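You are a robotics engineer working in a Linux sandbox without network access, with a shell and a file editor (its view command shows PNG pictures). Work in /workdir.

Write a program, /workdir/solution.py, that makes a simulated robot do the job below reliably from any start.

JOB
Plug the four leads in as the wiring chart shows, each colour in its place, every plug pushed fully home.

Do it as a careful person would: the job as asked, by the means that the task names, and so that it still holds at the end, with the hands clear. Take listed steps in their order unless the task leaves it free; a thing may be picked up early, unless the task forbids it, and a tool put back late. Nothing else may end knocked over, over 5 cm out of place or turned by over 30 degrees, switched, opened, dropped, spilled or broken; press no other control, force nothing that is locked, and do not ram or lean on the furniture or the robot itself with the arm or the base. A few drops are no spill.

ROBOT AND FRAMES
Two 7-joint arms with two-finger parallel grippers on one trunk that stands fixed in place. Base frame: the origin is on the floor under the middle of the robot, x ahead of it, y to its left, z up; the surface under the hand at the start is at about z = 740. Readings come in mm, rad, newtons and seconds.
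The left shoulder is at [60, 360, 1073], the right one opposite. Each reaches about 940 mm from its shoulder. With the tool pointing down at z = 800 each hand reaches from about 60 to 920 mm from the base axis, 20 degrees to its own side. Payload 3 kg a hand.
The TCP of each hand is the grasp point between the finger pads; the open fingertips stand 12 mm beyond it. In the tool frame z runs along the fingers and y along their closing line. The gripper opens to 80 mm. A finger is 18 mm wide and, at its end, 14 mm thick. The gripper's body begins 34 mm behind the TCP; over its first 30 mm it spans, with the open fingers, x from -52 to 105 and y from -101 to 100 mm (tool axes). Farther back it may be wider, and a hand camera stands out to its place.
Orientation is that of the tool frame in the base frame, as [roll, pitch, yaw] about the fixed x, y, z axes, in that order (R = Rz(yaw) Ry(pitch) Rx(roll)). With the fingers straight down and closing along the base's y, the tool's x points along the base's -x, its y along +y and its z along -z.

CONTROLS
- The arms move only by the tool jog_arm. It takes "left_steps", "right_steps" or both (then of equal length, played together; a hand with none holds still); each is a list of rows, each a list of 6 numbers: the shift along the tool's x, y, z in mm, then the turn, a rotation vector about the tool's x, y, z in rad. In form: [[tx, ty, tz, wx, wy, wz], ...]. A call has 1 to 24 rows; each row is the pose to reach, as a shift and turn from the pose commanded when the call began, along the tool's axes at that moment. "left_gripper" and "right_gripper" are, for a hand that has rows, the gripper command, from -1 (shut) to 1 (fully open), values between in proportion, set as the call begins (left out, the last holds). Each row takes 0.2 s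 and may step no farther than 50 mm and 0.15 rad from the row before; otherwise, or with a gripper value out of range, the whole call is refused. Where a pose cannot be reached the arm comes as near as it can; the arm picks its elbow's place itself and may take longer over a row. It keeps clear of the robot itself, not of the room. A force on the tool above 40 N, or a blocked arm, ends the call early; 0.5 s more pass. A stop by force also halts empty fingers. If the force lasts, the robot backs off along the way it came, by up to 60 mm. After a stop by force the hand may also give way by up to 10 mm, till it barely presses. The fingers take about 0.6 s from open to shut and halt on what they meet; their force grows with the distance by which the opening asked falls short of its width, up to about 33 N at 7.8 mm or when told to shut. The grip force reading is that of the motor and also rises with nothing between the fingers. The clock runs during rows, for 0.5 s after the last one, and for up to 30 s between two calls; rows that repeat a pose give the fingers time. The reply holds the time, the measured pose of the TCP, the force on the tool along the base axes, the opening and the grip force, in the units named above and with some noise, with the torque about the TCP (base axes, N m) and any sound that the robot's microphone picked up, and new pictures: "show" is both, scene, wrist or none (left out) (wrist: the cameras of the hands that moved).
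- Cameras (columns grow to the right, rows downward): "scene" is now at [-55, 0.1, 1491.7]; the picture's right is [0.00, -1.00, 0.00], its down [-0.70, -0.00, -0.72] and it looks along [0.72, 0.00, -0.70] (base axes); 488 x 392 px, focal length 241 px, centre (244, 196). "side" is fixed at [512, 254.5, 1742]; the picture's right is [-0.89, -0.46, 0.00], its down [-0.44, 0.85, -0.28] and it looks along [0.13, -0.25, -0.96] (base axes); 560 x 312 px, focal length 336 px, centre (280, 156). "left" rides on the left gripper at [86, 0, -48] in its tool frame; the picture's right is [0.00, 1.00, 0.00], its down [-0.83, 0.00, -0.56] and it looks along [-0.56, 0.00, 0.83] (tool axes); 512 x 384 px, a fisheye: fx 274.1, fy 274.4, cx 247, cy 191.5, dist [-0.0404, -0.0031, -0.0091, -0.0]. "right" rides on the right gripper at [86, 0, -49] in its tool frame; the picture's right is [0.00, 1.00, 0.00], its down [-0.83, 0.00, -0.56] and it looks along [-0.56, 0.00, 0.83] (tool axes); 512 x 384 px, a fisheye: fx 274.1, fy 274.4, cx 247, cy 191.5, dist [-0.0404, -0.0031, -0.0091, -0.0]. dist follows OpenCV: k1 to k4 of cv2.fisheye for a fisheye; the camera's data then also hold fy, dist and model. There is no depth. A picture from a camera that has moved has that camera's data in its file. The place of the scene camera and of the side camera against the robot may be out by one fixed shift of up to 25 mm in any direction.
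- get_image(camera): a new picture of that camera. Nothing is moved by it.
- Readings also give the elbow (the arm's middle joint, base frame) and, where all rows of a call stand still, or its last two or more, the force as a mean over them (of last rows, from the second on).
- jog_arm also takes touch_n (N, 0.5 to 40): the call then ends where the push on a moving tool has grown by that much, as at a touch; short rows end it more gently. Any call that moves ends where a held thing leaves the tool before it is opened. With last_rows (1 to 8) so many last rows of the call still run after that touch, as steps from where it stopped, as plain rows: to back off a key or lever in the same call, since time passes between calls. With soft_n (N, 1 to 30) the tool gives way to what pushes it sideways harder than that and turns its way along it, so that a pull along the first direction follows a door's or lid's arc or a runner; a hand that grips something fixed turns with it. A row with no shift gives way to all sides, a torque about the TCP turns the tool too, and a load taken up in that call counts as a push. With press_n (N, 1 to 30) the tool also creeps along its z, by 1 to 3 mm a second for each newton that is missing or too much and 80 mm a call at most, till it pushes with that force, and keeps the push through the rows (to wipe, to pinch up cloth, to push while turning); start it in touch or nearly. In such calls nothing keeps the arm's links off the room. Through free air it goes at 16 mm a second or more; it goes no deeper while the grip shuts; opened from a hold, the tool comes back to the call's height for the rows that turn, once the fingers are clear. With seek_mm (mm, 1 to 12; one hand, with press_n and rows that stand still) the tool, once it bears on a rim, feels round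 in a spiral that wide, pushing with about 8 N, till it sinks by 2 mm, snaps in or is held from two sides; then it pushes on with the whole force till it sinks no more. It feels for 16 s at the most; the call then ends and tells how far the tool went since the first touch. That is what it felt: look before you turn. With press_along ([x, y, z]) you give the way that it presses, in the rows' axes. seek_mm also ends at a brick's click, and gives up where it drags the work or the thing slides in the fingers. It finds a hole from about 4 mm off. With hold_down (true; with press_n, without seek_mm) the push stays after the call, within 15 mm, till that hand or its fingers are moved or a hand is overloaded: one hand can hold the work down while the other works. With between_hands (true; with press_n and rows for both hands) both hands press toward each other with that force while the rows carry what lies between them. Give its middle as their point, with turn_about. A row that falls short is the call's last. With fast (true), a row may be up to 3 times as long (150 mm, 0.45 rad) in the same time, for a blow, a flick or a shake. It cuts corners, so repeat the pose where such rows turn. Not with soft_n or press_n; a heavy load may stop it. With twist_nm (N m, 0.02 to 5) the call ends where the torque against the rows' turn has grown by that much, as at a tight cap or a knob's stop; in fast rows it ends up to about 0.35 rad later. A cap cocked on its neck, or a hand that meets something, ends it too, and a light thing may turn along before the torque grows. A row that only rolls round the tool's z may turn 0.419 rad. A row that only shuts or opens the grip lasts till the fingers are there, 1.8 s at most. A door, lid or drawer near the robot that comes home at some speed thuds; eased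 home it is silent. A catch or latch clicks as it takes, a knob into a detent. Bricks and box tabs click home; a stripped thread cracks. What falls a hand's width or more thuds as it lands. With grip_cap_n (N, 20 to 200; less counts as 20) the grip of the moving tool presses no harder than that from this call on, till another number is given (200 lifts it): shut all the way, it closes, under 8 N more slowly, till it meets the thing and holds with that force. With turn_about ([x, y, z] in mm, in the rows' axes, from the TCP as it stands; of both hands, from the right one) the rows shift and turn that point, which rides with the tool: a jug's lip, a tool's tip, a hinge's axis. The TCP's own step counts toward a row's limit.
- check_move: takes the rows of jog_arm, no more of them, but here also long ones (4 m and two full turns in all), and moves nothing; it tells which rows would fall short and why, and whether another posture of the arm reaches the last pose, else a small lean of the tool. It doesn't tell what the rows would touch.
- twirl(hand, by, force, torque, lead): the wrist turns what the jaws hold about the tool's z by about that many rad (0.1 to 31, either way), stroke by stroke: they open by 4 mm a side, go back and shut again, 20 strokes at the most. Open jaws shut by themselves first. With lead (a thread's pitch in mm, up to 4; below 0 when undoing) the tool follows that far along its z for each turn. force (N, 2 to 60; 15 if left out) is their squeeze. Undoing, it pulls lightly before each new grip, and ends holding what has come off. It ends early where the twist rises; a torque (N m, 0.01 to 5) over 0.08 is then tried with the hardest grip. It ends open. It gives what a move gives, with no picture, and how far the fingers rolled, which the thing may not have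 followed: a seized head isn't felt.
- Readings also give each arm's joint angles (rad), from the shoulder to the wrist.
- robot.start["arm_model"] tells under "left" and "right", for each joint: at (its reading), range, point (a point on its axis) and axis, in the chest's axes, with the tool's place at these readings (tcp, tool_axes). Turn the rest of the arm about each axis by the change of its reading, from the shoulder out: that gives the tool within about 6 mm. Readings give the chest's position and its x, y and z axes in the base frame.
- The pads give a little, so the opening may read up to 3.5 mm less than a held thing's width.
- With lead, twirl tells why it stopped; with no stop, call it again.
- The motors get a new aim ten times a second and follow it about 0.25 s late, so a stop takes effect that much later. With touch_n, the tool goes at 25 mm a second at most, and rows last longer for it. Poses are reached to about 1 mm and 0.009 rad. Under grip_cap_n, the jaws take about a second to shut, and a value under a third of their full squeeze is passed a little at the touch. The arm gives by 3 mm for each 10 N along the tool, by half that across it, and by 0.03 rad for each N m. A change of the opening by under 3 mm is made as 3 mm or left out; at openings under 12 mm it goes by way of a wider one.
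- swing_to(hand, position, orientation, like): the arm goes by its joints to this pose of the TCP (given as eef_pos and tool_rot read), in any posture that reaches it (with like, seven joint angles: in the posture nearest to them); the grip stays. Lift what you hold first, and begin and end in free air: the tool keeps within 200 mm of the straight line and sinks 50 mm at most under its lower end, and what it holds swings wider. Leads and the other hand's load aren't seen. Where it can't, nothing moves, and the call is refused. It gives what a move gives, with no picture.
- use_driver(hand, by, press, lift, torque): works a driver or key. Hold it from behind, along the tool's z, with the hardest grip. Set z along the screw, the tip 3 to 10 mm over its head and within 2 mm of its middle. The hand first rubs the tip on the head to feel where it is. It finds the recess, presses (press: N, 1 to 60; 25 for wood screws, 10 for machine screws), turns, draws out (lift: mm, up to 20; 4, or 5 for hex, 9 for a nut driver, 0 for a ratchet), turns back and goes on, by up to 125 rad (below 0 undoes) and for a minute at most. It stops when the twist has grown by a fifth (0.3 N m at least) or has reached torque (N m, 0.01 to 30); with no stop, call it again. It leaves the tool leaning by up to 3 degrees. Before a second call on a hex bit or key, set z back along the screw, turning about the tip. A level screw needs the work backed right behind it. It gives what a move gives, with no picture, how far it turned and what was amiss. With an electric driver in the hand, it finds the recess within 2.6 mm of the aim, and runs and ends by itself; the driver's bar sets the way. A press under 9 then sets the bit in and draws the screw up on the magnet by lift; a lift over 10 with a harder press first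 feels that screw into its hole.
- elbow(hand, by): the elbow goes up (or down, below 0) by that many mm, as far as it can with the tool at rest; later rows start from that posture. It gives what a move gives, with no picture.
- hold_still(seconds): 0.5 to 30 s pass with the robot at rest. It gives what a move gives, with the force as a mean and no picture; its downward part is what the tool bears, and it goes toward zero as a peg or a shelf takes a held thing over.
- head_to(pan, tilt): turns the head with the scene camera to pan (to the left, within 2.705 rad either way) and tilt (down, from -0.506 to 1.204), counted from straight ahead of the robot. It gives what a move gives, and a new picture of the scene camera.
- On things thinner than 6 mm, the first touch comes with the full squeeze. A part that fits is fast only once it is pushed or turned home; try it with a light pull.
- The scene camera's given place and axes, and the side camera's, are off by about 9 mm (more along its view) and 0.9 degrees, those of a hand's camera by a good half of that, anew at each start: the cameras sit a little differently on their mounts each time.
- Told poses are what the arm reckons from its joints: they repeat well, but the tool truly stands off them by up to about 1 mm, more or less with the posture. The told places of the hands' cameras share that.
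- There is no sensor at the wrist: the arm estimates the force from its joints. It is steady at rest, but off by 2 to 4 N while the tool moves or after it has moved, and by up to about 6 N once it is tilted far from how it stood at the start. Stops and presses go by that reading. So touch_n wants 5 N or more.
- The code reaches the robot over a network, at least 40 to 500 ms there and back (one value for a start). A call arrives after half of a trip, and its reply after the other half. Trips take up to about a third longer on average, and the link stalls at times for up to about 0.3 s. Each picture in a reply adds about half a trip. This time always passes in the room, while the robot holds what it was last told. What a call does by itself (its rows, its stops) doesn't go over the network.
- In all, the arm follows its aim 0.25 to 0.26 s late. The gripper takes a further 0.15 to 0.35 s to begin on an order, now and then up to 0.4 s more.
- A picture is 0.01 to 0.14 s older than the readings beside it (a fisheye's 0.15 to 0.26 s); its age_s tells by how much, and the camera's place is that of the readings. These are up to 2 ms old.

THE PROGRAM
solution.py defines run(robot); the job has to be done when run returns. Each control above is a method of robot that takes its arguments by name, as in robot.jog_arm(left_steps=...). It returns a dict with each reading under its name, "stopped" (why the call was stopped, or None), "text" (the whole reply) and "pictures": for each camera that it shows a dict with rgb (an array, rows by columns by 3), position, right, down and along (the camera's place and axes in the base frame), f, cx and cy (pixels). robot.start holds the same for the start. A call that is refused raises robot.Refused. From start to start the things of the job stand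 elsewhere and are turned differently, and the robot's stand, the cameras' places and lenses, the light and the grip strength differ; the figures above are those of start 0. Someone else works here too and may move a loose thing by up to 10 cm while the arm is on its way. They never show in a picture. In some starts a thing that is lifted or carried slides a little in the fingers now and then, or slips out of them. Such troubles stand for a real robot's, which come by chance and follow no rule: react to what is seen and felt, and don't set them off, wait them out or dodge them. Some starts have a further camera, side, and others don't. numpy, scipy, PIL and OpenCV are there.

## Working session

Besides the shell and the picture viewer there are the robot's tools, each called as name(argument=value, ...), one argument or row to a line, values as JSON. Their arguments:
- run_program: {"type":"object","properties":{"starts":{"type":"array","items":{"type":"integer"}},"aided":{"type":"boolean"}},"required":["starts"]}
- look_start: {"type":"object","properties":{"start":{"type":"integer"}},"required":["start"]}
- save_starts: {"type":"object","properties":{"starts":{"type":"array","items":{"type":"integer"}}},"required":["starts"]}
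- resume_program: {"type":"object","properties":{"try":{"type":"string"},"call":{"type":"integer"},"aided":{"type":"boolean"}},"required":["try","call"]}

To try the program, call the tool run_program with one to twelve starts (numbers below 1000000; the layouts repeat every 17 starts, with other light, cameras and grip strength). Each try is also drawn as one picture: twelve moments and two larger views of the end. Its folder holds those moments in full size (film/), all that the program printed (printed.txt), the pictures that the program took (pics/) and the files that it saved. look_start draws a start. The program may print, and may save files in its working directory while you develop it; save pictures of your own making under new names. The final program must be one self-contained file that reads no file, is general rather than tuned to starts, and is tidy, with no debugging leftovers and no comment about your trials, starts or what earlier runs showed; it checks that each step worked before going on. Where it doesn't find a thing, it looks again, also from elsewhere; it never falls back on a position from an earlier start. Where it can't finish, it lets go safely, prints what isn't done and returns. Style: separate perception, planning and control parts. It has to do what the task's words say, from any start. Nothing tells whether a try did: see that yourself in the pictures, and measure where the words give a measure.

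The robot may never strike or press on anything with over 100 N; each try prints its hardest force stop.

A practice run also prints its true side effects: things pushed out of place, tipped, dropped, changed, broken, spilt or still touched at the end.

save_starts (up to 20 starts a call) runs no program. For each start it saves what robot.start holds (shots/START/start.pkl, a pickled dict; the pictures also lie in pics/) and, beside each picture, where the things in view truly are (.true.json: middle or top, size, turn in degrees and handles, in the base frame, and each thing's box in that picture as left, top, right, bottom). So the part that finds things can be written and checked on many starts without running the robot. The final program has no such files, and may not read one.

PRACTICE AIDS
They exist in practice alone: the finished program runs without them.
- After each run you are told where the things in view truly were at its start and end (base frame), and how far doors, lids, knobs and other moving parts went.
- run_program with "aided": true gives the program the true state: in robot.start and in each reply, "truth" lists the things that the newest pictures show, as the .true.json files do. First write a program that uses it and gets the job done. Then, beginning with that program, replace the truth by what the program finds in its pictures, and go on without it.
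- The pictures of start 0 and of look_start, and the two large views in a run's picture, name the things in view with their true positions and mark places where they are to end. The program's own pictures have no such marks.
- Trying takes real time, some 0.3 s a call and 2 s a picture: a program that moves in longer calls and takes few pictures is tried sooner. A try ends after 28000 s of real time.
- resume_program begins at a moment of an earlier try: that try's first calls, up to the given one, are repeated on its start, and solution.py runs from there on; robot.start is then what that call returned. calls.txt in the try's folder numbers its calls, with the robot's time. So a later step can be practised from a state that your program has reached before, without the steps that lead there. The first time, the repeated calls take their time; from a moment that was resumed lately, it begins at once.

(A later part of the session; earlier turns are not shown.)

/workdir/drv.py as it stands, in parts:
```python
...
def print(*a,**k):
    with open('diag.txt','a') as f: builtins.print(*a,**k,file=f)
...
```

run_program(
  starts=[114480,116810,119140,121470,123800,126130,128460,130790,133120,135450,137780,140110],
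)

```text
start 114480: the program ran to its end; ended at 785 s after 460 calls; force stops 0; side effects: none; picture: runs/050_start114480/film.png
truly, at the start (base frame, mm): yellow lead middle [534.0, 0.0, 743.0]; yellow plug middle [617.0, 76.0, 747.0], turned -79.0 degrees; yellow plug middle [639.0, -42.0, 747.0], turned -79.0 degrees; red lead middle [538.0, -414.0, 743.0]; red plug middle [621.0, -338.0, 747.0], turned -79.0 degrees; red plug middle [643.0, -456.0, 747.0], turned -79.0 degrees; blue lead middle [505.0, 251.0, 743.0]; blue plug middle [613.0, 284.0, 747.0], turned -105.0 degrees; blue plug middle [582.0, 168.0, 747.0], turned -105.0 degrees; green lead middle [475.0, -182.0, 743.0]; green plug middle [515.0, -76.0, 747.0], turned -53.0 degrees; green plug middle [588.0, -172.0, 747.0], turned -53.0 degrees; strobe controller middle [788.0, 168.0, 762.0], turned -88.0 degrees; foot switch middle [838.0, 305.0, 768.0], turned -88.0 degrees; second strobe middle [802.0, -215.0, 799.0], turned -90.0 degrees; first strobe middle [814.0, -33.0, 799.0], turned -101.0 degrees
truly, at the end (base frame, mm): yellow lead middle [767.0, 254.0, 888.0]; yellow plug middle [744.0, 206.0, 792.0], turned 123.0 degrees; yellow plug middle [795.0, 304.0, 792.0], turned 59.0 degrees; red lead middle [755.0, 99.0, 829.0]; red plug middle [747.0, 126.0, 792.0], turned 128.0 degrees; red plug middle [780.0, 14.0, 792.0], turned 45.0 degrees; blue lead middle [752.0, -91.0, 826.0]; blue plug middle [764.0, -64.0, 792.0], turned 123.0 degrees; blue plug middle [760.0, -175.0, 792.0], turned 59.0 degrees; green lead middle [771.0, -276.0, 832.0]; green plug middle [760.0, -255.0, 792.0], turned 124.0 degrees; green plug middle [802.0, -352.0, 792.0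], turned 36.0 degrees
All leads are plugged in as the chart shows.

start 116810: the program ran to its end; ended at 629 s after 404 calls; force stops 0; side effects: none; picture: runs/050_start116810/film.png
truly, at the start (base frame, mm): yellow lead middle [512.0, 23.0, 743.0]; yellow plug middle [558.0, 126.0, 747.0], turned -56.0 degrees; yellow plug middle [625.0, 26.0, 747.0], turned -56.0 degrees; red lead middle [490.0, -270.0, 744.0]; red plug middle [596.0, -232.0, 747.0], turned -104.0 degrees; red plug middle [570.0, -349.0, 747.0], turned -102.0 degrees; blue lead middle [501.0, 229.0, 743.0]; blue plug middle [543.0, 334.0, 747.0], turned -54.0 degrees; blue plug middle [614.0, 237.0, 747.0], turned -54.0 degrees; green lead middle [482.0, -161.0, 745.0]; green plug middle [517.0, -54.0, 747.0], turned -51.0 degrees; green plug middle [594.0, -147.0, 747.0], turned -50.0 degrees; second strobe middle [752.0, -165.0, 799.0], turned -90.0 degrees; third strobe middle [780.0, -343.0, 799.0], turned -90.0 degrees; first strobe middle [767.0, 19.0, 799.0], turned -105.0 degrees; strobe controller middle [778.0, 209.0, 762.0], turned -95.0 degrees
truly, at the end (base frame, mm): yellow lead middle [761.0, 299.0, 887.0]; yellow plug middle [739.0, 252.0, 792.0], turned 107.0 degrees; yellow plug middle [763.0, 366.0, 792.0], turned 58.0 degrees; red lead middle [754.0, 116.0, 885.0]; red plug middle [737.0, 69.0, 792.0], turned 122.0 degrees; red plug middle [732.0, 173.0, 792.0], turned 86.0 degrees; blue lead middle [706.0, -38.0, 827.0]; blue plug middle [716.0, -8.0, 792.0], turned 114.0 degrees; blue plug middle [710.0, -125.0, 792.0], turned 54.0 degrees; green lead middle [710.0, -275.0, 880.0]; green plug middle [710.0, -205.0, 792.0], turned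 52.0 degrees; green plug middle [738.0, -304.0, 792.0], turned -20.0 degrees
All leads are plugged in as the chart shows.

start 119140: the program ran to its end; ended at 811 s after 485 calls; force stops 0; side effects: none; picture: runs/050_start119140/film.png
truly, at the start (base frame, mm): yellow lead middle [451.0, 165.0, 743.0]; yellow plug middle [563.0, 157.0, 747.0], turned -126.0 degrees; yellow plug middle [493.0, 60.0, 747.0], turned -126.0 degrees; red lead middle [440.0, -388.0, 743.0]; red plug middle [505.0, -296.0, 747.0], turned -68.0 degrees; red plug middle [551.0, -407.0, 747.0], turned -68.0 degrees; blue lead middle [476.0, 362.0, 743.0]; blue plug middle [589.0, 358.0, 747.0], turned -124.0 degrees; blue plug middle [522.0, 258.0, 747.0], turned -124.0 degrees; green lead middle [411.0, -131.0, 743.0]; green plug middle [504.0, -65.0, 747.0], turned -87.0 degrees; green plug middle [511.0, -185.0, 747.0], turned -87.0 degrees; second strobe middle [745.0, -171.0, 799.0], turned -86.0 degrees; third strobe middle [778.0, -348.0, 799.0], turned -89.0 degrees; first strobe middle [745.0, 16.0, 799.0], turned -96.0 degrees; strobe controller middle [765.0, 222.0, 762.0], turned -86.0 degrees
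truly, at the end (base frame, mm): yellow lead middle [708.0, 317.0, 889.0]; yellow plug middle [720.0, 260.0, 792.0], turned 127.0 degrees; yellow plug middle [690.0, 359.0, 792.0], turned 32.0 degrees; red lead middle [715.0, 149.0, 829.0]; red plug middle [725.0, 180.0, 792.0], turned 122.0 degrees; red plug middle [707.0, 60.0, 792.0], turned 22.0 degrees; blue lead middle [706.0, -83.0, 888.0]; blue plug middle [700.0, -134.0, 792.0], turned 148.0 degrees; blue plug middle [698.0, -19.0, 792.0], turned 76.0 degrees; green lead middle [709.0, -232.0, 831.0]; green plug middle [706.0, -214.0, 792.0], turned 136.0 degrees; green plug middle [735.0, -308.0, 792.0], turned 57.0 degrees
All leads are plugged in as the chart shows.

start 121470: the program ran to its end; ended at 695 s after 403 calls; force stops 0; side effects: none; picture: runs/050_start121470/film.png
truly, at the start (base frame, mm): yellow lead middle [445.0, 171.0, 743.0]; yellow plug middle [531.0, 245.0, 747.0], turned -81.0 degrees; yellow plug middle [549.0, 126.0, 747.0], turned -81.0 degrees; red lead middle [526.0, -301.0, 743.0]; red plug middle [623.0, -243.0, 747.0], turned -91.0 degrees; red plug middle [620.0, -363.0, 747.0], turned -91.0 degrees; blue lead middle [479.0, 380.0, 743.0]; blue plug middle [575.0, 439.0, 747.0], turned -91.0 degrees; blue plug middle [574.0, 319.0, 747.0], turned -91.0 degrees; green lead middle [508.0, -14.0, 743.0]; green plug middle [621.0, -28.0, 747.0], turned -129.0 degrees; green plug middle [545.0, -121.0, 747.0], turned -129.0 degrees; third strobe middle [752.0, -283.0, 799.0], turned -91.0 degrees; second strobe middle [778.0, -96.0, 799.0], turned -91.0 degrees; strobe controller middle [744.0, 272.0, 762.0], turned -85.0 degrees; first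 strobe middle [751.0, 72.0, 799.0], turned -89.0 degrees
truly, at the end (base frame, mm): yellow lead middle [736.0, 353.0, 883.0]; yellow plug middle [697.0, 307.0, 792.0], turned 103.0 degrees; yellow plug middle [737.0, 421.0, 792.0], turned 50.0 degrees; red lead middle [700.0, 199.0, 830.0]; red plug middle [705.0, 227.0, 792.0], turned 136.0 degrees; red plug middle [708.0, 112.0, 792.0], turned 35.0 degrees; blue lead middle [727.0, -30.0, 843.0]; blue plug middle [737.0, -55.0, 792.0], turned -107.0 degrees; blue plug middle [709.0, 32.0, 792.0], turned 138.0 degrees; green lead middle [725.0, -197.0, 888.0]; green plug middle [710.0, -242.0, 792.0], turned 150.0 degrees; green plug middle [735.0, -135.0, 792.0], turned 58.0 degrees
All leads are plugged in as the chart shows.

start 123800: the program ran to its end; ended at 611 s after 387 calls; force stops 0; side effects: none; picture: runs/050_start123800/film.png
truly, at the start (base frame, mm): yellow lead middle [529.0, 96.0, 743.0]; yellow plug middle [641.0, 85.0, 747.0], turned -127.0 degrees; yellow plug middle [568.0, -10.0, 747.0], turned -127.0 degrees; red lead middle [539.0, -320.0, 743.0]; red plug middle [649.0, -295.0, 747.0], turned -109.0 degrees; red plug middle [609.0, -409.0, 747.0], turned -109.0 degrees; blue lead middle [541.0, 221.0, 743.0]; blue plug middle [600.0, 318.0, 747.0], turned -64.0 degrees; blue plug middle [653.0, 210.0, 747.0], turned -64.0 degrees; green lead middle [543.0, -179.0, 743.0]; green plug middle [620.0, -97.0, 747.0], turned -75.0 degrees; green plug middle [651.0, -213.0, 747.0], turned -75.0 degrees; strobe controller middle [802.0, 158.0, 762.0], turned -100.0 degrees; foot switch middle [827.0, 313.0, 768.0], turned -81.0 degrees; first strobe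 middle [814.0, -32.0, 799.0], turned -95.0 degrees; second strobe middle [803.0, -215.0, 799.0], turned -90.0 degrees
truly, at the end (base frame, mm): yellow lead middle [776.0, 247.0, 888.0]; yellow plug middle [767.0, 205.0, 792.0], turned 142.0 degrees; yellow plug middle [785.0, 307.0, 792.0], turned 55.0 degrees; red lead middle [758.0, 99.0, 831.0]; red plug middle [753.0, 126.0, 792.0], turned 122.0 degrees; red plug middle [775.0, 12.0, 792.0], turned 42.0 degrees; blue lead middle [770.0, -128.0, 888.0]; blue plug middle [760.0, -175.0, 792.0], turned 146.0 degrees; blue plug middle [768.0, -68.0, 792.0], turned 72.0 degrees; green lead middle [759.0, -284.0, 832.0]; green plug middle [760.0, -255.0, 792.0], turned 123.0 degrees; green plug middle [767.0, -372.0, 792.0], turned 44.0 degrees
All leads are plugged in as the chart shows.

start 126130: the program ran to its end; ended at 635 s after 421 calls; force stops 0; side effects: none; picture: runs/050_start126130/film.png
truly, at the start (base frame, mm): yellow lead middle [491.0, 87.0, 743.0]; yellow plug middle [602.0, 107.0, 747.0], turned -112.0 degrees; yellow plug middle [558.0, -5.0, 747.0], turned -111.0 degrees; red lead middle [403.0, -285.0, 743.0]; red plug middle [515.0, -265.0, 747.0], turned -112.0 degrees; red plug middle [470.0, -377.0, 747.0], turned -112.0 degrees; blue lead middle [545.0, 422.0, 743.0]; blue plug middle [655.0, 449.0, 747.0], turned -109.0 degrees; blue plug middle [617.0, 335.0, 747.0], turned -108.0 degrees; green lead middle [514.0, -176.0, 743.0]; green plug middle [610.0, -116.0, 747.0], turned -90.0 degrees; green plug middle [610.0, -236.0, 747.0], turned -90.0 degrees; strobe controller middle [746.0, 205.0, 762.0], turned -99.0 degrees; foot switch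 middle [789.0, 349.0, 768.0], turned -92.0 degrees; second strobe middle [765.0, -169.0, 799.0], turned -93.0 degrees; first strobe middle [748.0, 22.0, 799.0], turned -86.0 degrees
truly, at the end (base frame, mm): yellow lead middle [731.0, 292.0, 888.0]; yellow plug middle [711.0, 251.0, 792.0], turned 146.0 degrees; yellow plug middle [747.0, 351.0, 792.0], turned 61.0 degrees; red lead middle [695.0, 145.0, 830.0]; red plug middle [698.0, 172.0, 792.0], turned 132.0 degrees; red plug middle [703.0, 59.0, 792.0], turned 35.0 degrees; blue lead middle [718.0, -82.0, 888.0]; blue plug middle [725.0, -127.0, 792.0], turned 159.0 degrees; blue plug middle [708.0, -21.0, 792.0], turned 61.0 degrees; green lead middle [725.0, -225.0, 830.0]; green plug middle [721.0, -207.0, 792.0], turned 130.0 degrees; green plug middle [751.0, -301.0, 792.0], turned 53.0 degrees
All leads are plugged in as the chart shows.

start 128460: the program ran to its end; ended at 715 s after 469 calls; force stops 0; side effects: none; picture: runs/050_start128460/film.png
truly, at the start (base frame, mm): yellow lead middle [490.0, 117.0, 743.0]; yellow plug middle [603.0, 124.0, 747.0], turned -118.0 degrees; yellow plug middle [546.0, 19.0, 747.0], turned -118.0 degrees; red lead middle [435.0, -366.0, 743.0]; red plug middle [520.0, -292.0, 747.0], turned -81.0 degrees; red plug middle [538.0, -411.0, 747.0], turned -81.0 degrees; blue lead middle [512.0, 252.0, 743.0]; blue plug middle [593.0, 331.0, 747.0], turned -78.0 degrees; blue plug middle [618.0, 214.0, 747.0], turned -78.0 degrees; green lead middle [482.0, -82.0, 743.0]; green plug middle [593.0, -60.0, 747.0], turned -111.0 degrees; green plug middle [550.0, -173.0, 747.0], turned -111.0 degrees; second strobe middle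 [735.0, -154.0, 799.0], turned -86.0 degrees; strobe controller middle [768.0, 219.0, 762.0], turned -95.0 degrees; foot switch middle [761.0, 363.0, 768.0], turned -92.0 degrees; first strobe middle [783.0, 27.0, 799.0], turned -92.0 degrees
truly, at the end (base frame, mm): yellow lead middle [721.0, 303.0, 887.0]; yellow plug middle [729.0, 263.0, 792.0], turned 162.0 degrees; yellow plug middle [719.0, 364.0, 792.0], turned 63.0 degrees; red lead middle [743.0, 118.0, 887.0]; red plug middle [742.0, 68.0, 792.0], turned 135.0 degrees; red plug middle [722.0, 183.0, 792.0], turned 76.0 degrees; blue lead middle [708.0, -33.0, 826.0]; blue plug middle [740.0, -12.0, 792.0], turned 92.0 degrees; blue plug middle [690.0, -117.0, 792.0], turned 72.0 degrees; green lead middle [720.0, -258.0, 887.0]; green plug middle [750.0, -299.0, 792.0], turned 169.0 degrees; green plug middle [695.0, -197.0, 792.0], turned 69.0 degrees
All leads are plugged in as the chart shows.

start 130790: the program ran to its end; ended at 717 s after 376 calls; force stops 0; side effects: none; picture: runs/050_start130790/film.png
truly, at the start (base frame, mm): yellow lead middle [513.0, 220.0, 743.0]; yellow plug middle [621.0, 254.0, 747.0], turned -105.0 degrees; yellow plug middle [591.0, 137.0, 747.0], turned -105.0 degrees; red lead middle [501.0, -242.0, 743.0]; red plug middle [574.0, -156.0, 747.0], turned -73.0 degrees; red plug middle [610.0, -270.0, 747.0], turned -73.0 degrees; blue lead middle [549.0, 495.0, 743.0]; blue plug middle [662.0, 502.0, 747.0], turned -119.0 degrees; blue plug middle [605.0, 397.0, 747.0], turned -119.0 degrees; green lead middle [440.0, 2.0, 743.0]; green plug middle [537.0, 61.0, 747.0], turned -91.0 degrees; green plug middle [535.0, -59.0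, 747.0], turned -91.0 degrees; third strobe middle [767.0, -241.0, 799.0], turned -99.0 degrees; second strobe middle [780.0, -54.0, 799.0], turned -88.0 degrees; strobe controller middle [756.0, 319.0, 762.0], turned -86.0 degrees; foot switch middle [796.0, 462.0, 768.0], turned -93.0 degrees
truly, at the end (base frame, mm): yellow lead middle [746.0, 400.0, 886.0]; yellow plug middle [711.0, 356.0, 792.0], turned 100.0 degrees; yellow plug middle [753.0, 465.0, 792.0], turned 71.0 degrees; red lead middle [738.0, 213.0, 878.0]; red plug middle [704.0, 165.0, 792.0], turned 128.0 degrees; red plug middle [717.0, 276.0, 792.0], turned 108.0 degrees; blue lead middle [731.0, 3.0, 851.0]; blue plug middle [701.0, 85.0, 792.0], turned 122.0 degrees; blue plug middle [737.0, -16.0, 792.0], turned 88.0 degrees; green lead middle [738.0, -154.0, 889.0]; green plug middle [732.0, -195.0, 792.0], turned 153.0 degrees; green plug middle [739.0, -96.0, 792.0], turned 59.0 degrees
All leads are plugged in as the chart shows.

start 133120: the program ran to its end; ended at 656 s after 433 calls; force stops 0; side effects: none; picture: runs/050_start133120/film.png
truly, at the start (base frame, mm): yellow lead middle [552.0, 20.0, 743.0]; yellow plug middle [638.0, 93.0, 747.0], turned -81.0 degrees; yellow plug middle [656.0, -26.0, 747.0], turned -81.0 degrees; red lead middle [521.0, -300.0, 743.0]; red plug middle [634.0, -304.0, 747.0], turned -124.0 degrees; red plug middle [567.0, -403.0, 747.0], turned -124.0 degrees; blue lead middle [507.0, 267.0, 743.0]; blue plug middle [618.0, 291.0, 747.0], turned -110.0 degrees; blue plug middle [577.0, 178.0, 747.0], turned -110.0 degrees; green lead middle [485.0, -118.0, 743.0]; green plug middle [589.0, -71.0, 747.0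], turned -98.0 degrees; green plug middle [572.0, -190.0, 747.0], turned -98.0 degrees; strobe controller middle [821.0, 171.0, 762.0], turned -92.0 degrees; foot switch middle [813.0, 321.0, 768.0], turned -85.0 degrees; first strobe middle [814.0, -21.0, 799.0], turned -96.0 degrees
truly, at the end (base frame, mm): yellow lead middle [764.0, 249.0, 873.0]; yellow plug middle [780.0, 212.0, 792.0], turned 136.0 degrees; yellow plug middle [770.0, 317.0, 792.0], turned 58.0 degrees; red lead middle [772.0, 108.0, 828.0]; red plug middle [777.0, 132.0, 792.0], turned 125.0 degrees; red plug middle [776.0, 24.0, 792.0], turned 39.0 degrees; blue lead middle [762.0, -85.0, 826.0]; blue plug middle [768.0, -56.0, 792.0], turned 124.0 degrees; blue plug middle [775.0, -170.0, 792.0], turned 56.0 degrees; green lead middle [776.0, -277.0, 834.0]; green plug middle [784.0, -249.0, 792.0], turned 125.0 degrees; green plug middle [786.0, -367.0, 792.0], turned 63.0 degrees
All leads are plugged in as the chart shows.

start 135450: the program ran to its end; ended at 725 s after 466 calls; force stops 0; side effects: none; picture: runs/050_start135450/film.png
truly, at the start (base frame, mm): yellow lead middle [558.0, 213.0, 743.0]; yellow plug middle [665.0, 250.0, 747.0], turned -103.0 degrees; yellow plug middle [638.0, 133.0, 747.0], turned -103.0 degrees; red lead middle [612.0, -306.0, 743.0]; red plug middle [671.0, -210.0, 747.0], turned -64.0 degrees; red plug middle [724.0, -317.0, 747.0], turned -64.0 degrees; blue lead middle [644.0, 478.0, 743.0]; blue plug middle [731.0, 550.0, 747.0], turned -83.0 degrees; blue plug middle [746.0, 431.0, 747.0], turned -83.0 degrees; green lead middle [603.0, -26.0, 743.0]; green plug middle [714.0, -3.0, 747.0], turned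 -110.0 degrees; green plug middle [672.0, -116.0, 747.0], turned -110.0 degrees
truly, at the end (base frame, mm): yellow lead middle [828.0, 397.0, 887.0]; yellow plug middle [808.0, 350.0, 792.0], turned 126.0 degrees; yellow plug middle [842.0, 464.0, 792.0], turned 60.0 degrees; red lead middle [822.0, 222.0, 880.0]; red plug middle [791.0, 168.0, 792.0], turned 96.0 degrees; red plug middle [799.0, 270.0, 792.0], turned 28.0 degrees; blue lead middle [791.0, 26.0, 886.0]; blue plug middle [808.0, -9.0, 792.0], turned 138.0 degrees; blue plug middle [787.0, 88.0, 792.0], turned 52.0 degrees; green lead middle [807.0, -118.0, 827.0]; green plug middle [801.0, -88.0, 792.0], turned 128.0 degrees; green plug middle [828.0, -202.0, 792.0], turned 52.0 degrees
All leads are plugged in as the chart shows.

start 137780: the program ran to its end; ended at 688 s after 461 calls; force stops 0; side effects: none; picture: runs/050_start137780/film.png
truly, at the start (base frame, mm): yellow lead middle [508.0, 25.0, 743.0]; yellow plug middle [582.0, 111.0, 747.0], turned -73.0 degrees; yellow plug middle [618.0, -4.0, 747.0], turned -73.0 degrees; red lead middle [446.0, -316.0, 743.0]; red plug middle [517.0, -229.0, 747.0], turned -71.0 degrees; red plug middle [556.0, -342.0, 747.0], turned -71.0 degrees; blue lead middle [475.0, 285.0, 743.0]; blue plug middle [585.0, 310.0, 747.0], turned -109.0 degrees; blue plug middle [545.0, 196.0, 747.0], turned -109.0 degrees; green lead middle [483.0, -129.0, 743.0]; green plug middle [575.0, -63.0, 747.0], turned -86.0 degrees; green plug middle [583.0, -183.0, 747.0], turned -86.0 degrees; second strobe middle [749.0, -168.0, 799.0], turned -102.0 degrees; strobe controller middle [783.0, 218.0, 762.0], turned -90.0 degrees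; first strobe middle [775.0, 21.0, 799.0], turned -90.0 degrees; foot switch middle [785.0, 375.0, 768.0], turned -82.0 degrees
truly, at the end (base frame, mm): yellow lead middle [746.0, 304.0, 888.0]; yellow plug middle [741.0, 257.0, 792.0], turned 144.0 degrees; yellow plug middle [742.0, 369.0, 792.0], turned 52.0 degrees; red lead middle [732.0, 87.0, 835.0]; red plug middle [740.0, 177.0, 792.0], turned 146.0 degrees; red plug middle [732.0, 60.0, 792.0], turned 58.0 degrees; blue lead middle [718.0, -100.0, 829.0]; blue plug middle [733.0, -19.0, 792.0], turned 137.0 degrees; blue plug middle [715.0, -120.0, 792.0], turned 58.0 degrees; green lead middle [709.0, -264.0, 888.0]; green plug middle [721.0, -312.0, 792.0], turned 138.0 degrees; green plug middle [699.0, -198.0, 792.0], turned 52.0 degrees
Setback: the hand has no room at CONTROL PEDAL
Setback: the BLUE plug is not where it was
All leads are plugged in as the chart shows.

start 140110: the program ran to its end; ended at 618 s after 402 calls; force stops 0; side effects: none; picture: runs/050_start140110/film.png
truly, at the start (base frame, mm): yellow lead middle [482.0, 270.0, 743.0]; yellow plug middle [595.0, 265.0, 747.0], turned -125.0 degrees; yellow plug middle [526.0, 166.0, 747.0], turned -125.0 degrees; red lead middle [468.0, -173.0, 743.0]; red plug middle [572.0, -130.0, 747.0], turned -99.0 degrees; red plug middle [553.0, -248.0, 747.0], turned -99.0 degrees; blue lead middle [469.0, 419.0, 743.0]; blue plug middle [576.0, 455.0, 747.0], turned -103.0 degrees; blue plug middle [548.0, 339.0, 747.0], turned -103.0 degrees; green lead middle [447.0, -25.0, 743.0]; green plug middle [501.0, 75.0, 747.0], turned -60.0 degrees; green plug middle [560.0, -30.0, 747.0], turned -60.0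 degrees; second strobe middle [742.0, -65.0, 799.0], turned -91.0 degrees; strobe controller middle [743.0, 318.0, 762.0], turned -91.0 degrees; foot switch middle [771.0, 452.0, 768.0], turned -88.0 degrees; first strobe middle [758.0, 115.0, 799.0], turned -101.0 degrees
truly, at the end (base frame, mm): yellow lead middle [718.0, 395.0, 889.0]; yellow plug middle [701.0, 358.0, 792.0], turned 118.0 degrees; yellow plug middle [728.0, 450.0, 792.0], turned 58.0 degrees; red lead middle [706.0, 189.0, 835.0]; red plug middle [700.0, 278.0, 792.0], turned 154.0 degrees; red plug middle [724.0, 163.0, 792.0], turned 42.0 degrees; blue lead middle [699.0, 64.0, 840.0]; blue plug middle [709.0, 84.0, 792.0], turned 115.0 degrees; blue plug middle [699.0, -24.0, 792.0], turned 37.0 degrees; green lead middle [717.0, -164.0, 887.0]; green plug middle [741.0, -203.0, 792.0], turned 170.0 degrees; green plug middle [699.0, -104.0, 792.0], turned 57.0 degrees
All leads are plugged in as the chart shows.
```

run_program(
  starts=[142440,144770,147100,149430,151760,271828,314159,402387,577215,661803,741421,918273],
)

```text
start 142440: the program ran to its end; ended at 667 s after 432 calls; force stops 0; side effects: none; picture: runs/051_start142440/film.png
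truly, at the start (base frame, mm): yellow lead middle [568.0, 178.0, 743.0]; yellow plug middle [677.0, 207.0, 747.0], turned -107.0 degrees; yellow plug middle [642.0, 92.0, 747.0], turned -107.0 degrees; red lead middle [519.0, -242.0, 743.0]; red plug middle [631.0, -254.0, 747.0], turned -128.0 degrees; red plug middle [557.0, -348.0, 747.0], turned -128.0 degrees; blue lead middle [580.0, 373.0, 743.0]; blue plug middle [670.0, 442.0, 747.0], turned -85.0 degrees; blue plug middle [681.0, 322.0, 747.0], turned -85.0 degrees; green lead middle [549.0, -117.0, 743.0]; green plug middle [640.0, -50.0, 747.0], turned -86.0 degrees; green plug middle [648.0, -170.0, 747.0], turned -86.0 degrees; foot switch middle [807.0, 413.0, 768.0], turned -98.0 degrees; second strobe middle [813.0, -114.0, 799.0], turned -91.0 degrees; strobe controller middle [832.0, 267.0, 762.0], turned -86.0 degrees; third strobe middle [829.0, -298.0, 799.0], turned -83.0 degrees
truly, at the end (base frame, mm): yellow lead middle [777.0, 353.0, 888.0]; yellow plug middle [787.0, 304.0, 792.0], turned 144.0 degrees; yellow plug middle [765.0, 419.0, 792.0], turned 57.0 degrees; red lead middle [766.0, 141.0, 831.0]; red plug middle [793.0, 224.0, 792.0], turned 127.0 degrees; red plug middle [759.0, 116.0, 792.0], turned 56.0 degrees; blue lead middle [784.0, -23.0, 887.0]; blue plug middle [771.0, -73.0, 792.0], turned 142.0 degrees; blue plug middle [763.0, 36.0, 792.0], turned 80.0 degrees; green lead middle [772.0, -180.0, 831.0]; green plug middle [770.0, -153.0, 792.0], turned 128.0 degrees; green plug middle [781.0, -264.0, 792.0], turned 19.0 degrees
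All leads are plugged in as the chart shows.

start 144770: the program ran to its end; ended at 703 s after 453 calls; force stops 0; side effects: none; picture: runs/051_start144770/film.png
truly, at the start (base frame, mm): yellow lead middle [527.0, 1.0, 743.0]; yellow plug middle [626.0, 54.0, 747.0], turned -94.0 degrees; yellow plug middle [618.0, -66.0, 747.0], turned -94.0 degrees; red lead middle [448.0, -357.0, 743.0]; red plug middle [520.0, -270.0, 747.0], turned -72.0 degrees; red plug middle [557.0, -384.0, 747.0], turned -72.0 degrees; blue lead middle [532.0, 255.0, 743.0]; blue plug middle [602.0, 344.0, 747.0], turned -71.0 degrees; blue plug middle [642.0, 231.0, 747.0], turned -70.0 degrees; green lead middle [551.0, -160.0, 743.0]; green plug middle [655.0, -115.0, 747.0], turned -99.0 degrees; green plug middle [637.0, -234.0, 747.0], turned -99.0 degrees; foot switch middle [814.0, 317.0, 768.0], turned -82.0 degrees; strobe controller middle [812.0, 172.0, 762.0], turned -89.0 degrees; second strobe middle [798.0, -219.0, 799.0], turned -93.0 degrees; first strobe middle [798.0, -30.0, 799.0], turned -96.0 degrees
truly, at the end (base frame, mm): yellow lead middle [774.0, 253.0, 889.0]; yellow plug middle [769.0, 212.0, 792.0], turned 147.0 degrees; yellow plug middle [771.0, 312.0, 792.0], turned 56.0 degrees; red lead middle [784.0, 67.0, 884.0]; red plug middle [759.0, 14.0, 792.0], turned 127.0 degrees; red plug middle [770.0, 132.0, 792.0], turned 84.0 degrees; blue lead middle [754.0, -130.0, 888.0]; blue plug middle [757.0, -177.0, 792.0], turned 146.0 degrees; blue plug middle [751.0, -65.0, 792.0], turned 51.0 degrees; green lead middle [759.0, -285.0, 832.0]; green plug middle [754.0, -257.0, 792.0], turned 122.0 degrees; green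 plug middle [786.0, -371.0, 792.0], turned 57.0 degrees
All leads are plugged in as the chart shows.

start 147100: the program ran to its end; ended at 741 s after 489 calls; force stops 0; side effects: none; picture: runs/051_start147100/film.png
truly, at the start (base frame, mm): yellow lead middle [543.0, 189.0, 745.0]; yellow plug middle [651.0, 210.0, 747.0], turned -111.0 degrees; yellow plug middle [614.0, 101.0, 747.0], turned -110.0 degrees; red lead middle [560.0, -155.0, 743.0]; red plug middle [672.0, -138.0, 747.0], turned -113.0 degrees; red plug middle [624.0, -248.0, 747.0], turned -113.0 degrees; blue lead middle [629.0, 551.0, 743.0]; blue plug middle [741.0, 564.0, 747.0], turned -115.0 degrees; blue plug middle [690.0, 456.0, 747.0], turned -115.0 degrees; green lead middle [500.0, 112.0, 743.0]; green plug middle [605.0, 155.0, 747.0], turned -99.0 degrees; green plug middle [585.0, 38.0, 747.0], turned -99.0 degrees; second strobe middle [823.0, -62.0, 799.0], turned -87.0 degrees; third strobe middle [852.0, -257.0, 799.0], turned -105.0 degrees; first strobe middle [802.0, 128.0, 799.0], turned -79.0 degrees
truly, at the end (base frame, mm): yellow lead middle [781.0, 399.0, 887.0]; yellow plug middle [758.0, 358.0, 792.0], turned 129.0 degrees; yellow plug middle [788.0, 463.0, 792.0], turned 51.0 degrees; red lead middle [757.0, 210.0, 888.0]; red plug middle [753.0, 159.0, 792.0], turned 130.0 degrees; red plug middle [758.0, 278.0, 792.0], turned 57.0 degrees; blue lead middle [766.0, 58.0, 829.0]; blue plug middle [769.0, 80.0, 792.0], turned 127.0 degrees; blue plug middle [778.0, -25.0, 792.0], turned 43.0 degrees; green lead middle [802.0, -166.0, 888.0]; green plug middle [821.0, -207.0, 792.0], turned 153.0 degrees; green plug middle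 [782.0, -105.0, 792.0], turned 65.0 degrees
Setback: the YELLOW plug is not where it was
All leads are plugged in as the chart shows.

start 149430: the program ran to its end; ended at 751 s after 474 calls; force stops 0; side effects: none; picture: runs/051_start149430/film.png
truly, at the start (base frame, mm): yellow lead middle [558.0, 45.0, 743.0]; yellow plug middle [658.0, 97.0, 747.0], turned -94.0 degrees; yellow plug middle [649.0, -23.0, 747.0], turned -94.0 degrees; red lead middle [585.0, -362.0, 743.0]; red plug middle [672.0, -290.0, 747.0], turned -82.0 degrees; red plug middle [688.0, -409.0, 747.0], turned -82.0 degrees; blue lead middle [593.0, 311.0, 743.0]; blue plug middle [706.0, 320.0, 747.0], turned -117.0 degrees; blue plug middle [650.0, 214.0, 747.0], turned -117.0 degrees; green lead middle [552.0, -101.0, 743.0]; green plug middle [662.0, -76.0, 747.0], turned -109.0 degrees; green plug middle [623.0, -189.0, 747.0], turned -109.0 degrees; strobe controller middle [864.0, 167.0, 762.0], turned -98.0 degrees
truly, at the end (base frame, mm): yellow lead middle [852.0, 259.0, 887.0]; yellow plug middle [828.0, 213.0, 792.0], turned 131.0 degrees; yellow plug middle [869.0, 325.0, 792.0], turned 56.0 degrees; red lead middle [826.0, 65.0, 883.0]; red plug middle [808.0, 22.0, 792.0], turned 126.0 degrees; red plug middle [816.0, 134.0, 792.0], turned 76.0 degrees; blue lead middle [806.0, -125.0, 887.0]; blue plug middle [814.0, -175.0, 792.0], turned 144.0 degrees; blue plug middle [792.0, -57.0, 792.0], turned 69.0 degrees; green lead middle [819.0, -273.0, 829.0]; green plug middle [820.0, -254.0, 792.0], turned 127.0 degrees; green plug middle [825.0, -354.0, 792.0], turned 45.0 degrees
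All leads are plugged in as the chart shows.

start 151760: the program ran to its end; ended at 912 s after 471 calls; force stops 0; side effects: none; picture: runs/051_start151760/film.png
truly, at the start (base frame, mm): yellow lead middle [458.0, 153.0, 743.0]; yellow plug middle [561.0, 199.0, 747.0], turned -98.0 degrees; yellow plug middle [545.0, 80.0, 747.0], turned -98.0 degrees; red lead middle [406.0, -360.0, 743.0]; red plug middle [474.0, -270.0, 747.0], turned -69.0 degrees; red plug middle [517.0, -382.0, 747.0], turned -69.0 degrees; blue lead middle [513.0, 348.0, 743.0]; blue plug middle [620.0, 385.0, 747.0], turned -103.0 degrees; blue plug middle [592.0, 268.0, 747.0], turned -103.0 degrees; green lead middle [496.0, -118.0, 743.0]; green plug middle [604.0, -85.0, 747.0], turned -105.0 degrees; green plug middle [572.0, -201.0, 747.0], turned -105.0 degrees; second strobe middle [760.0, -168.0, 799.0], turned -90.0 degrees; third strobe middle [753.0, -352.0, 799.0], turned -76.0 degrees; strobe controller middle [751.0, 213.0, 762.0], turned -91.0 degrees; foot switch middle [760.0, 366.0, 768.0], turned -68.0 degrees
truly, at the end (base frame, mm): yellow lead middle [710.0, 292.0, 888.0]; yellow plug middle [709.0, 253.0, 792.0], turned 135.0 degrees; yellow plug middle [721.0, 350.0, 792.0], turned 51.0 degrees; red lead middle [717.0, 108.0, 887.0]; red plug middle [701.0, 58.0, 792.0], turned 125.0 degrees; red plug middle [708.0, 173.0, 792.0], turned 84.0 degrees; blue lead middle [720.0, -83.0, 888.0]; blue plug middle [717.0, -129.0, 792.0], turned 146.0 degrees; blue plug middle [716.0, -20.0, 792.0], turned 65.0 degrees; green lead middle [707.0, -235.0, 831.0]; green plug middle [718.0, -209.0, 792.0], turned 119.0 degrees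; green plug middle [702.0, -324.0, 792.0], turned 42.0 degrees
All leads are plugged in as the chart shows.

start 271828: the program ran to its end; ended at 749 s after 424 calls; force stops 0; side effects: none; picture: runs/051_start271828/film.png
truly, at the start (base frame, mm): yellow lead middle [527.0, 1.0, 743.0]; yellow plug middle [626.0, 54.0, 747.0], turned -94.0 degrees; yellow plug middle [618.0, -66.0, 747.0], turned -94.0 degrees; red lead middle [448.0, -357.0, 743.0]; red plug middle [520.0, -270.0, 747.0], turned -72.0 degrees; red plug middle [557.0, -384.0, 747.0], turned -72.0 degrees; blue lead middle [532.0, 255.0, 743.0]; blue plug middle [602.0, 344.0, 747.0], turned -71.0 degrees; blue plug middle [642.0, 231.0, 747.0], turned -70.0 degrees; green lead middle [551.0, -160.0, 743.0]; green plug middle [655.0, -115.0, 747.0], turned -99.0 degrees; green plug middle [637.0, -234.0, 747.0], turned -99.0 degrees; strobe controller middle [812.0, 172.0, 762.0], turned -89.0 degrees; second strobe middle [798.0, -219.0, 799.0], turned -93.0 degrees; foot switch middle [814.0, 317.0, 768.0], turned -82.0 degrees; first strobe middle [798.0, -30.0, 799.0], turned -96.0 degrees
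truly, at the end (base frame, mm): yellow lead middle [773.0, 252.0, 888.0]; yellow plug middle [769.0, 212.0, 792.0], turned 157.0 degrees; yellow plug middle [772.0, 312.0, 792.0], turned 57.0 degrees; red lead middle [778.0, 84.0, 884.0]; red plug middle [759.0, 14.0, 792.0], turned 104.0 degrees; red plug middle [770.0, 132.0, 792.0], turned 39.0 degrees; blue lead middle [755.0, -130.0, 888.0]; blue plug middle [758.0, -177.0, 792.0], turned 159.0 degrees; blue plug middle [751.0, -65.0, 792.0], turned 52.0 degrees; green lead middle [759.0, -286.0, 831.0]; green plug middle [754.0, -257.0, 792.0], turned 128.0 degrees; green plug middle [786.0, -371.0, 792.0], turned 53.0 degrees
All leads are plugged in as the chart shows.

start 314159: the program ran to its end; ended at 766 s after 484 calls; force stops 1, the hardest at 40 N; side effects: none; picture: runs/051_start314159/film.png
truly, at the start (base frame, mm): yellow lead middle [543.0, 189.0, 745.0]; yellow plug middle [651.0, 210.0, 747.0], turned -111.0 degrees; yellow plug middle [614.0, 101.0, 747.0], turned -110.0 degrees; red lead middle [560.0, -155.0, 743.0]; red plug middle [672.0, -138.0, 747.0], turned -113.0 degrees; red plug middle [624.0, -248.0, 747.0], turned -113.0 degrees; blue lead middle [629.0, 551.0, 743.0]; blue plug middle [741.0, 564.0, 747.0], turned -115.0 degrees; blue plug middle [690.0, 456.0, 747.0], turned -115.0 degrees; green lead middle [500.0, 112.0, 743.0]; green plug middle [605.0, 155.0, 747.0], turned -99.0 degrees; green plug middle [585.0, 38.0, 747.0], turned -99.0 degrees; second strobe middle [823.0, -62.0, 799.0], turned -87.0 degrees
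truly, at the end (base frame, mm): yellow lead middle [777.0, 401.0, 888.0]; yellow plug middle [758.0, 358.0, 792.0], turned 124.0 degrees; yellow plug middle [788.0, 463.0, 792.0], turned 53.0 degrees; red lead middle [758.0, 209.0, 888.0]; red plug middle [753.0, 159.0, 792.0], turned 127.0 degrees; red plug middle [758.0, 278.0, 792.0], turned 58.0 degrees; blue lead middle [789.0, 17.0, 884.0]; blue plug middle [778.0, -25.0, 792.0], turned 123.0 degrees; blue plug middle [769.0, 80.0, 792.0], turned 95.0 degrees; green lead middle [804.0, -165.0, 888.0]; green plug middle [821.0, -207.0, 792.0], turned 158.0 degrees; green plug middle [782.0, -105.0, 792.0], turned 64.0 degrees
Setback: the fingers missed the YELLOW plug
All leads are plugged in as the chart shows.

start 402387: the program ran to its end; ended at 722 s after 433 calls; force stops 0; side effects: none; picture: runs/051_start402387/film.png
truly, at the start (base frame, mm): yellow lead middle [568.0, 178.0, 743.0]; yellow plug middle [677.0, 207.0, 747.0], turned -107.0 degrees; yellow plug middle [642.0, 92.0, 747.0], turned -107.0 degrees; red lead middle [519.0, -242.0, 743.0]; red plug middle [631.0, -254.0, 747.0], turned -128.0 degrees; red plug middle [557.0, -348.0, 747.0], turned -128.0 degrees; blue lead middle [580.0, 373.0, 743.0]; blue plug middle [670.0, 442.0, 747.0], turned -85.0 degrees; blue plug middle [681.0, 322.0, 747.0], turned -85.0 degrees; green lead middle [549.0, -117.0, 743.0]; green plug middle [640.0, -50.0, 747.0], turned -86.0 degrees; green plug middle [648.0, -170.0, 747.0], turned -86.0 degrees; second strobe middle [813.0, -114.0, 799.0], turned -91.0 degrees; third strobe middle [829.0, -299.0, 799.0], turned -83.0 degrees; foot switch middle [807.0, 413.0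, 768.0], turned -99.0 degrees; strobe controller middle [832.0, 267.0, 762.0], turned -86.0 degrees
truly, at the end (base frame, mm): yellow lead middle [778.0, 352.0, 888.0]; yellow plug middle [787.0, 304.0, 792.0], turned 144.0 degrees; yellow plug middle [765.0, 419.0, 792.0], turned 59.0 degrees; red lead middle [780.0, 179.0, 888.0]; red plug middle [759.0, 116.0, 792.0], turned 105.0 degrees; red plug middle [793.0, 224.0, 792.0], turned 37.0 degrees; blue lead middle [762.0, -31.0, 885.0]; blue plug middle [772.0, -73.0, 792.0], turned 148.0 degrees; blue plug middle [763.0, 36.0, 792.0], turned 57.0 degrees; green lead middle [773.0, -181.0, 830.0]; green plug middle [770.0, -153.0, 792.0], turned 126.0 degrees; green plug middle [782.0, -264.0, 792.0], turned 24.0 degrees
All leads are plugged in as the chart shows.

start 577215: the program ran to its end; ended at 689 s after 458 calls; force stops 1, the hardest at 40 N; side effects: none; picture: runs/051_start577215/film.png
truly, at the start (base frame, mm): yellow lead middle [568.0, 178.0, 743.0]; yellow plug middle [677.0, 207.0, 747.0], turned -107.0 degrees; yellow plug middle [642.0, 92.0, 747.0], turned -107.0 degrees; red lead middle [519.0, -242.0, 743.0]; red plug middle [631.0, -254.0, 747.0], turned -128.0 degrees; red plug middle [557.0, -348.0, 747.0], turned -128.0 degrees; blue lead middle [580.0, 373.0, 743.0]; blue plug middle [670.0, 442.0, 747.0], turned -85.0 degrees; blue plug middle [681.0, 322.0, 747.0], turned -85.0 degrees; green lead middle [549.0, -117.0, 743.0]; green plug middle [640.0, -50.0, 747.0], turned -86.0 degrees; green plug middle [648.0, -170.0, 747.0], turned -86.0 degrees; second strobe middle [813.0, -114.0, 799.0], turned -91.0 degrees; third strobe middle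 [829.0, -299.0, 799.0], turned -83.0 degrees; first strobe middle [803.0, 78.0, 799.0], turned -87.0 degrees
truly, at the end (base frame, mm): yellow lead middle [776.0, 353.0, 888.0]; yellow plug middle [787.0, 304.0, 792.0], turned 153.0 degrees; yellow plug middle [765.0, 419.0, 792.0], turned 61.0 degrees; red lead middle [766.0, 141.0, 829.0]; red plug middle [793.0, 224.0, 792.0], turned 128.0 degrees; red plug middle [759.0, 116.0, 792.0], turned 54.0 degrees; blue lead middle [757.0, 11.0, 833.0]; blue plug middle [763.0, 36.0, 792.0], turned 125.0 degrees; blue plug middle [772.0, -73.0, 792.0], turned 39.0 degrees; green lead middle [772.0, -180.0, 831.0]; green plug middle [770.0, -153.0, 792.0], turned 122.0 degrees; green plug middle [782.0, -264.0, 792.0], turned 26.0 degrees
All leads are plugged in as the chart shows.

start 661803: the program ran to its end; ended at 656 s after 429 calls; force stops 0; side effects: none; picture: runs/051_start661803/film.png
truly, at the start (base frame, mm): yellow lead middle [552.0, 20.0, 743.0]; yellow plug middle [638.0, 93.0, 747.0], turned -81.0 degrees; yellow plug middle [656.0, -26.0, 747.0], turned -81.0 degrees; red lead middle [521.0, -300.0, 743.0]; red plug middle [634.0, -304.0, 747.0], turned -124.0 degrees; red plug middle [567.0, -403.0, 747.0], turned -124.0 degrees; blue lead middle [507.0, 267.0, 743.0]; blue plug middle [618.0, 291.0, 747.0], turned -110.0 degrees; blue plug middle [577.0, 178.0, 747.0], turned -110.0 degrees; green lead middle [485.0, -117.0, 743.0]; green plug middle [589.0, -71.0, 747.0], turned -98.0 degrees; green plug middle [572.0, -190.0, 747.0], turned -98.0 degrees; strobe controller middle [821.0, 171.0, 762.0], turned -92.0 degrees; second strobe middle [822.0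, -204.0, 799.0], turned -83.0 degrees; third strobe middle [826.0, -409.0, 799.0], turned -93.0 degrees; foot switch middle [813.0, 321.0, 768.0], turned -85.0 degrees
truly, at the end (base frame, mm): yellow lead middle [765.0, 250.0, 879.0]; yellow plug middle [780.0, 212.0, 792.0], turned 148.0 degrees; yellow plug middle [770.0, 317.0, 792.0], turned 59.0 degrees; red lead middle [772.0, 108.0, 828.0]; red plug middle [777.0, 132.0, 792.0], turned 123.0 degrees; red plug middle [776.0, 24.0, 792.0], turned 35.0 degrees; blue lead middle [761.0, -85.0, 826.0]; blue plug middle [768.0, -56.0, 792.0], turned 134.0 degrees; blue plug middle [775.0, -170.0, 792.0], turned 53.0 degrees; green lead middle [783.0, -278.0, 832.0]; green plug middle [784.0, -249.0, 792.0], turned 127.0 degrees; green plug middle [786.0, -367.0, 792.0], turned 37.0 degrees
All leads are plugged in as the chart shows.

start 741421: the program ran to its end; ended at 782 s after 469 calls; force stops 0; side effects: none; picture: runs/051_start741421/film.png
truly, at the start (base frame, mm): yellow lead middle [558.0, 45.0, 743.0]; yellow plug middle [658.0, 97.0, 747.0], turned -94.0 degrees; yellow plug middle [649.0, -23.0, 747.0], turned -94.0 degrees; red lead middle [585.0, -362.0, 743.0]; red plug middle [672.0, -290.0, 747.0], turned -82.0 degrees; red plug middle [688.0, -409.0, 747.0], turned -82.0 degrees; blue lead middle [593.0, 311.0, 743.0]; blue plug middle [706.0, 320.0, 747.0], turned -117.0 degrees; blue plug middle [651.0, 214.0, 747.0], turned -117.0 degrees; green lead middle [552.0, -101.0, 743.0]; green plug middle [662.0, -76.0, 747.0], turned -109.0 degrees; green plug middle [623.0, -189.0, 747.0], turned -109.0 degrees; strobe controller middle [864.0, 167.0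, 762.0], turned -98.0 degrees; foot switch middle [911.0, 333.0, 768.0], turned -79.0 degrees; second strobe middle [859.0, -212.0, 799.0], turned -86.0 degrees; third strobe middle [861.0, -399.0, 799.0], turned -98.0 degrees
truly, at the end (base frame, mm): yellow lead middle [853.0, 258.0, 887.0]; yellow plug middle [828.0, 212.0, 792.0], turned 127.0 degrees; yellow plug middle [869.0, 325.0, 792.0], turned 57.0 degrees; red lead middle [848.0, 61.0, 865.0]; red plug middle [808.0, 22.0, 792.0], turned 141.0 degrees; red plug middle [816.0, 133.0, 792.0], turned 77.0 degrees; blue lead middle [804.0, -126.0, 887.0]; blue plug middle [814.0, -175.0, 792.0], turned 143.0 degrees; blue plug middle [792.0, -57.0, 792.0], turned 74.0 degrees; green lead middle [819.0, -272.0, 832.0]; green plug middle [820.0, -255.0, 792.0], turned 126.0 degrees; green plug middle [825.0, -354.0, 792.0], turned 48.0 degrees
All leads are plugged in as the chart shows.

start 918273: the program ran to its end; ended at 832 s after 495 calls; force stops 0; side effects: none; picture: runs/051_start918273/film.png
truly, at the start (base frame, mm): yellow lead middle [458.0, 153.0, 743.0]; yellow plug middle [561.0, 199.0, 747.0], turned -98.0 degrees; yellow plug middle [545.0, 80.0, 747.0], turned -98.0 degrees; red lead middle [406.0, -360.0, 743.0]; red plug middle [474.0, -270.0, 747.0], turned -69.0 degrees; red plug middle [517.0, -382.0, 747.0], turned -69.0 degrees; blue lead middle [513.0, 348.0, 743.0]; blue plug middle [620.0, 385.0, 747.0], turned -103.0 degrees; blue plug middle [592.0, 268.0, 747.0], turned -103.0 degrees; green lead middle [496.0, -118.0, 743.0]; green plug middle [604.0, -85.0, 747.0], turned -105.0 degrees; green plug middle [573.0, -201.0, 747.0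], turned -105.0 degrees; foot switch middle [760.0, 366.0, 768.0], turned -68.0 degrees; strobe controller middle [751.0, 213.0, 762.0], turned -90.0 degrees; second strobe middle [760.0, -168.0, 799.0], turned -90.0 degrees; third strobe middle [753.0, -352.0, 799.0], turned -76.0 degrees
truly, at the end (base frame, mm): yellow lead middle [709.0, 292.0, 888.0]; yellow plug middle [709.0, 253.0, 792.0], turned 135.0 degrees; yellow plug middle [720.0, 350.0, 792.0], turned 56.0 degrees; red lead middle [718.0, 108.0, 886.0]; red plug middle [701.0, 59.0, 792.0], turned 125.0 degrees; red plug middle [708.0, 173.0, 792.0], turned 84.0 degrees; blue lead middle [740.0, -76.0, 883.0]; blue plug middle [717.0, -128.0, 792.0], turned 145.0 degrees; blue plug middle [716.0, -20.0, 792.0], turned 94.0 degrees; green lead middle [702.0, -234.0, 834.0]; green plug middle [718.0, -208.0, 792.0], turned 118.0 degrees; green plug middle [702.0, -324.0, 792.0], turned 66.0 degrees
All leads are plugged in as the chart shows.
```

```bash
cd /workdir && cmp solution.py runs/051_start918273/solution.py && cmp solution.py runs/050_start114480/solution.py && echo "same file as tried"; cp -r parts parts_051; grep -n "^import\|^from" solution.py; echo "-- file access / leftovers:"; grep -n -i -E "open\(|pickle|truth|\.load|imwrite|\.save|debug|todo|trial|start [0-9]|aided" solution.py; echo "-- prints:"; grep -n "print(" solution.py; awk 'length>120' solution.py | wc -l; python3 - <<'EOF'
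import ast,re,collections
src=open('/workdir/solution.py').read(); t=ast.parse(src)
words=collections.Counter(re.findall(r'\w+',src))
names=[n.name for n in ast.walk(t) if isinstance(n,(ast.FunctionDef,ast.ClassDef))]+[n.id for s in t.body if isinstance(s,ast.Assign) for x in s.targets for n in ast.walk(x) if isinstance(n,ast.Name)]
print('unused:',[n for n in names if words[n]<2 and not n.startswith('__')])
from PIL import Image, ImageDraw
import glob
runs=sorted(glob.glob('/workdir/runs/05[01]_start*'))
im=Image.new('RGB',(400*4,230*6))
for i,r in enumerate(runs):
    a=Image.open(sorted(glob.glob(r+'/film/*.png'))[-1]).convert('RGB'); w,h=a.size
    c=a.crop((int(w*.24),int(h*.17),int(w*.80),int(h*.57))).resize((400,230),Image.LANCZOS)
    ImageDraw.Draw(c).text((3,3),r.split('start')[-1],fill='yellow'); im.paste(c,(400*(i%4),230*(i//4)))
im.save('/workdir/v/ends.png'); print(len(runs))
EOF
cat runs/05[01]_start*/printed.txt | sort | uniq -c
```

```text
same file as tried
12:import itertools
13:from collections import Counter
14:from contextlib import suppress
15:from dataclasses import dataclass, field, replace
16:from functools import cache, cached_property
18:import cv2
19:import numpy as np
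20:from scipy.interpolate import CubicSpline
21:from scipy.ndimage import gaussian_filter1d
22:from scipy.optimize import least_squares
23:from scipy.spatial.transform import Rotation
-- file access / leftovers:
-- prints:
2050:                print(f"Setback: {setback}")
2072:            print(f"Setback: {setback}")
2077:        print("Not done: " + "; ".join(faults) if faults else "All leads are plugged in as the chart shows.")
0
unused: []
24
     24 All leads are plugged in as the chart shows.
      1 Setback: the BLUE plug is not where it was
      1 Setback: the YELLOW plug is not where it was
      1 Setback: the fingers missed the YELLOW plug
      1 Setback: the hand has no room at CONTROL PEDAL
```

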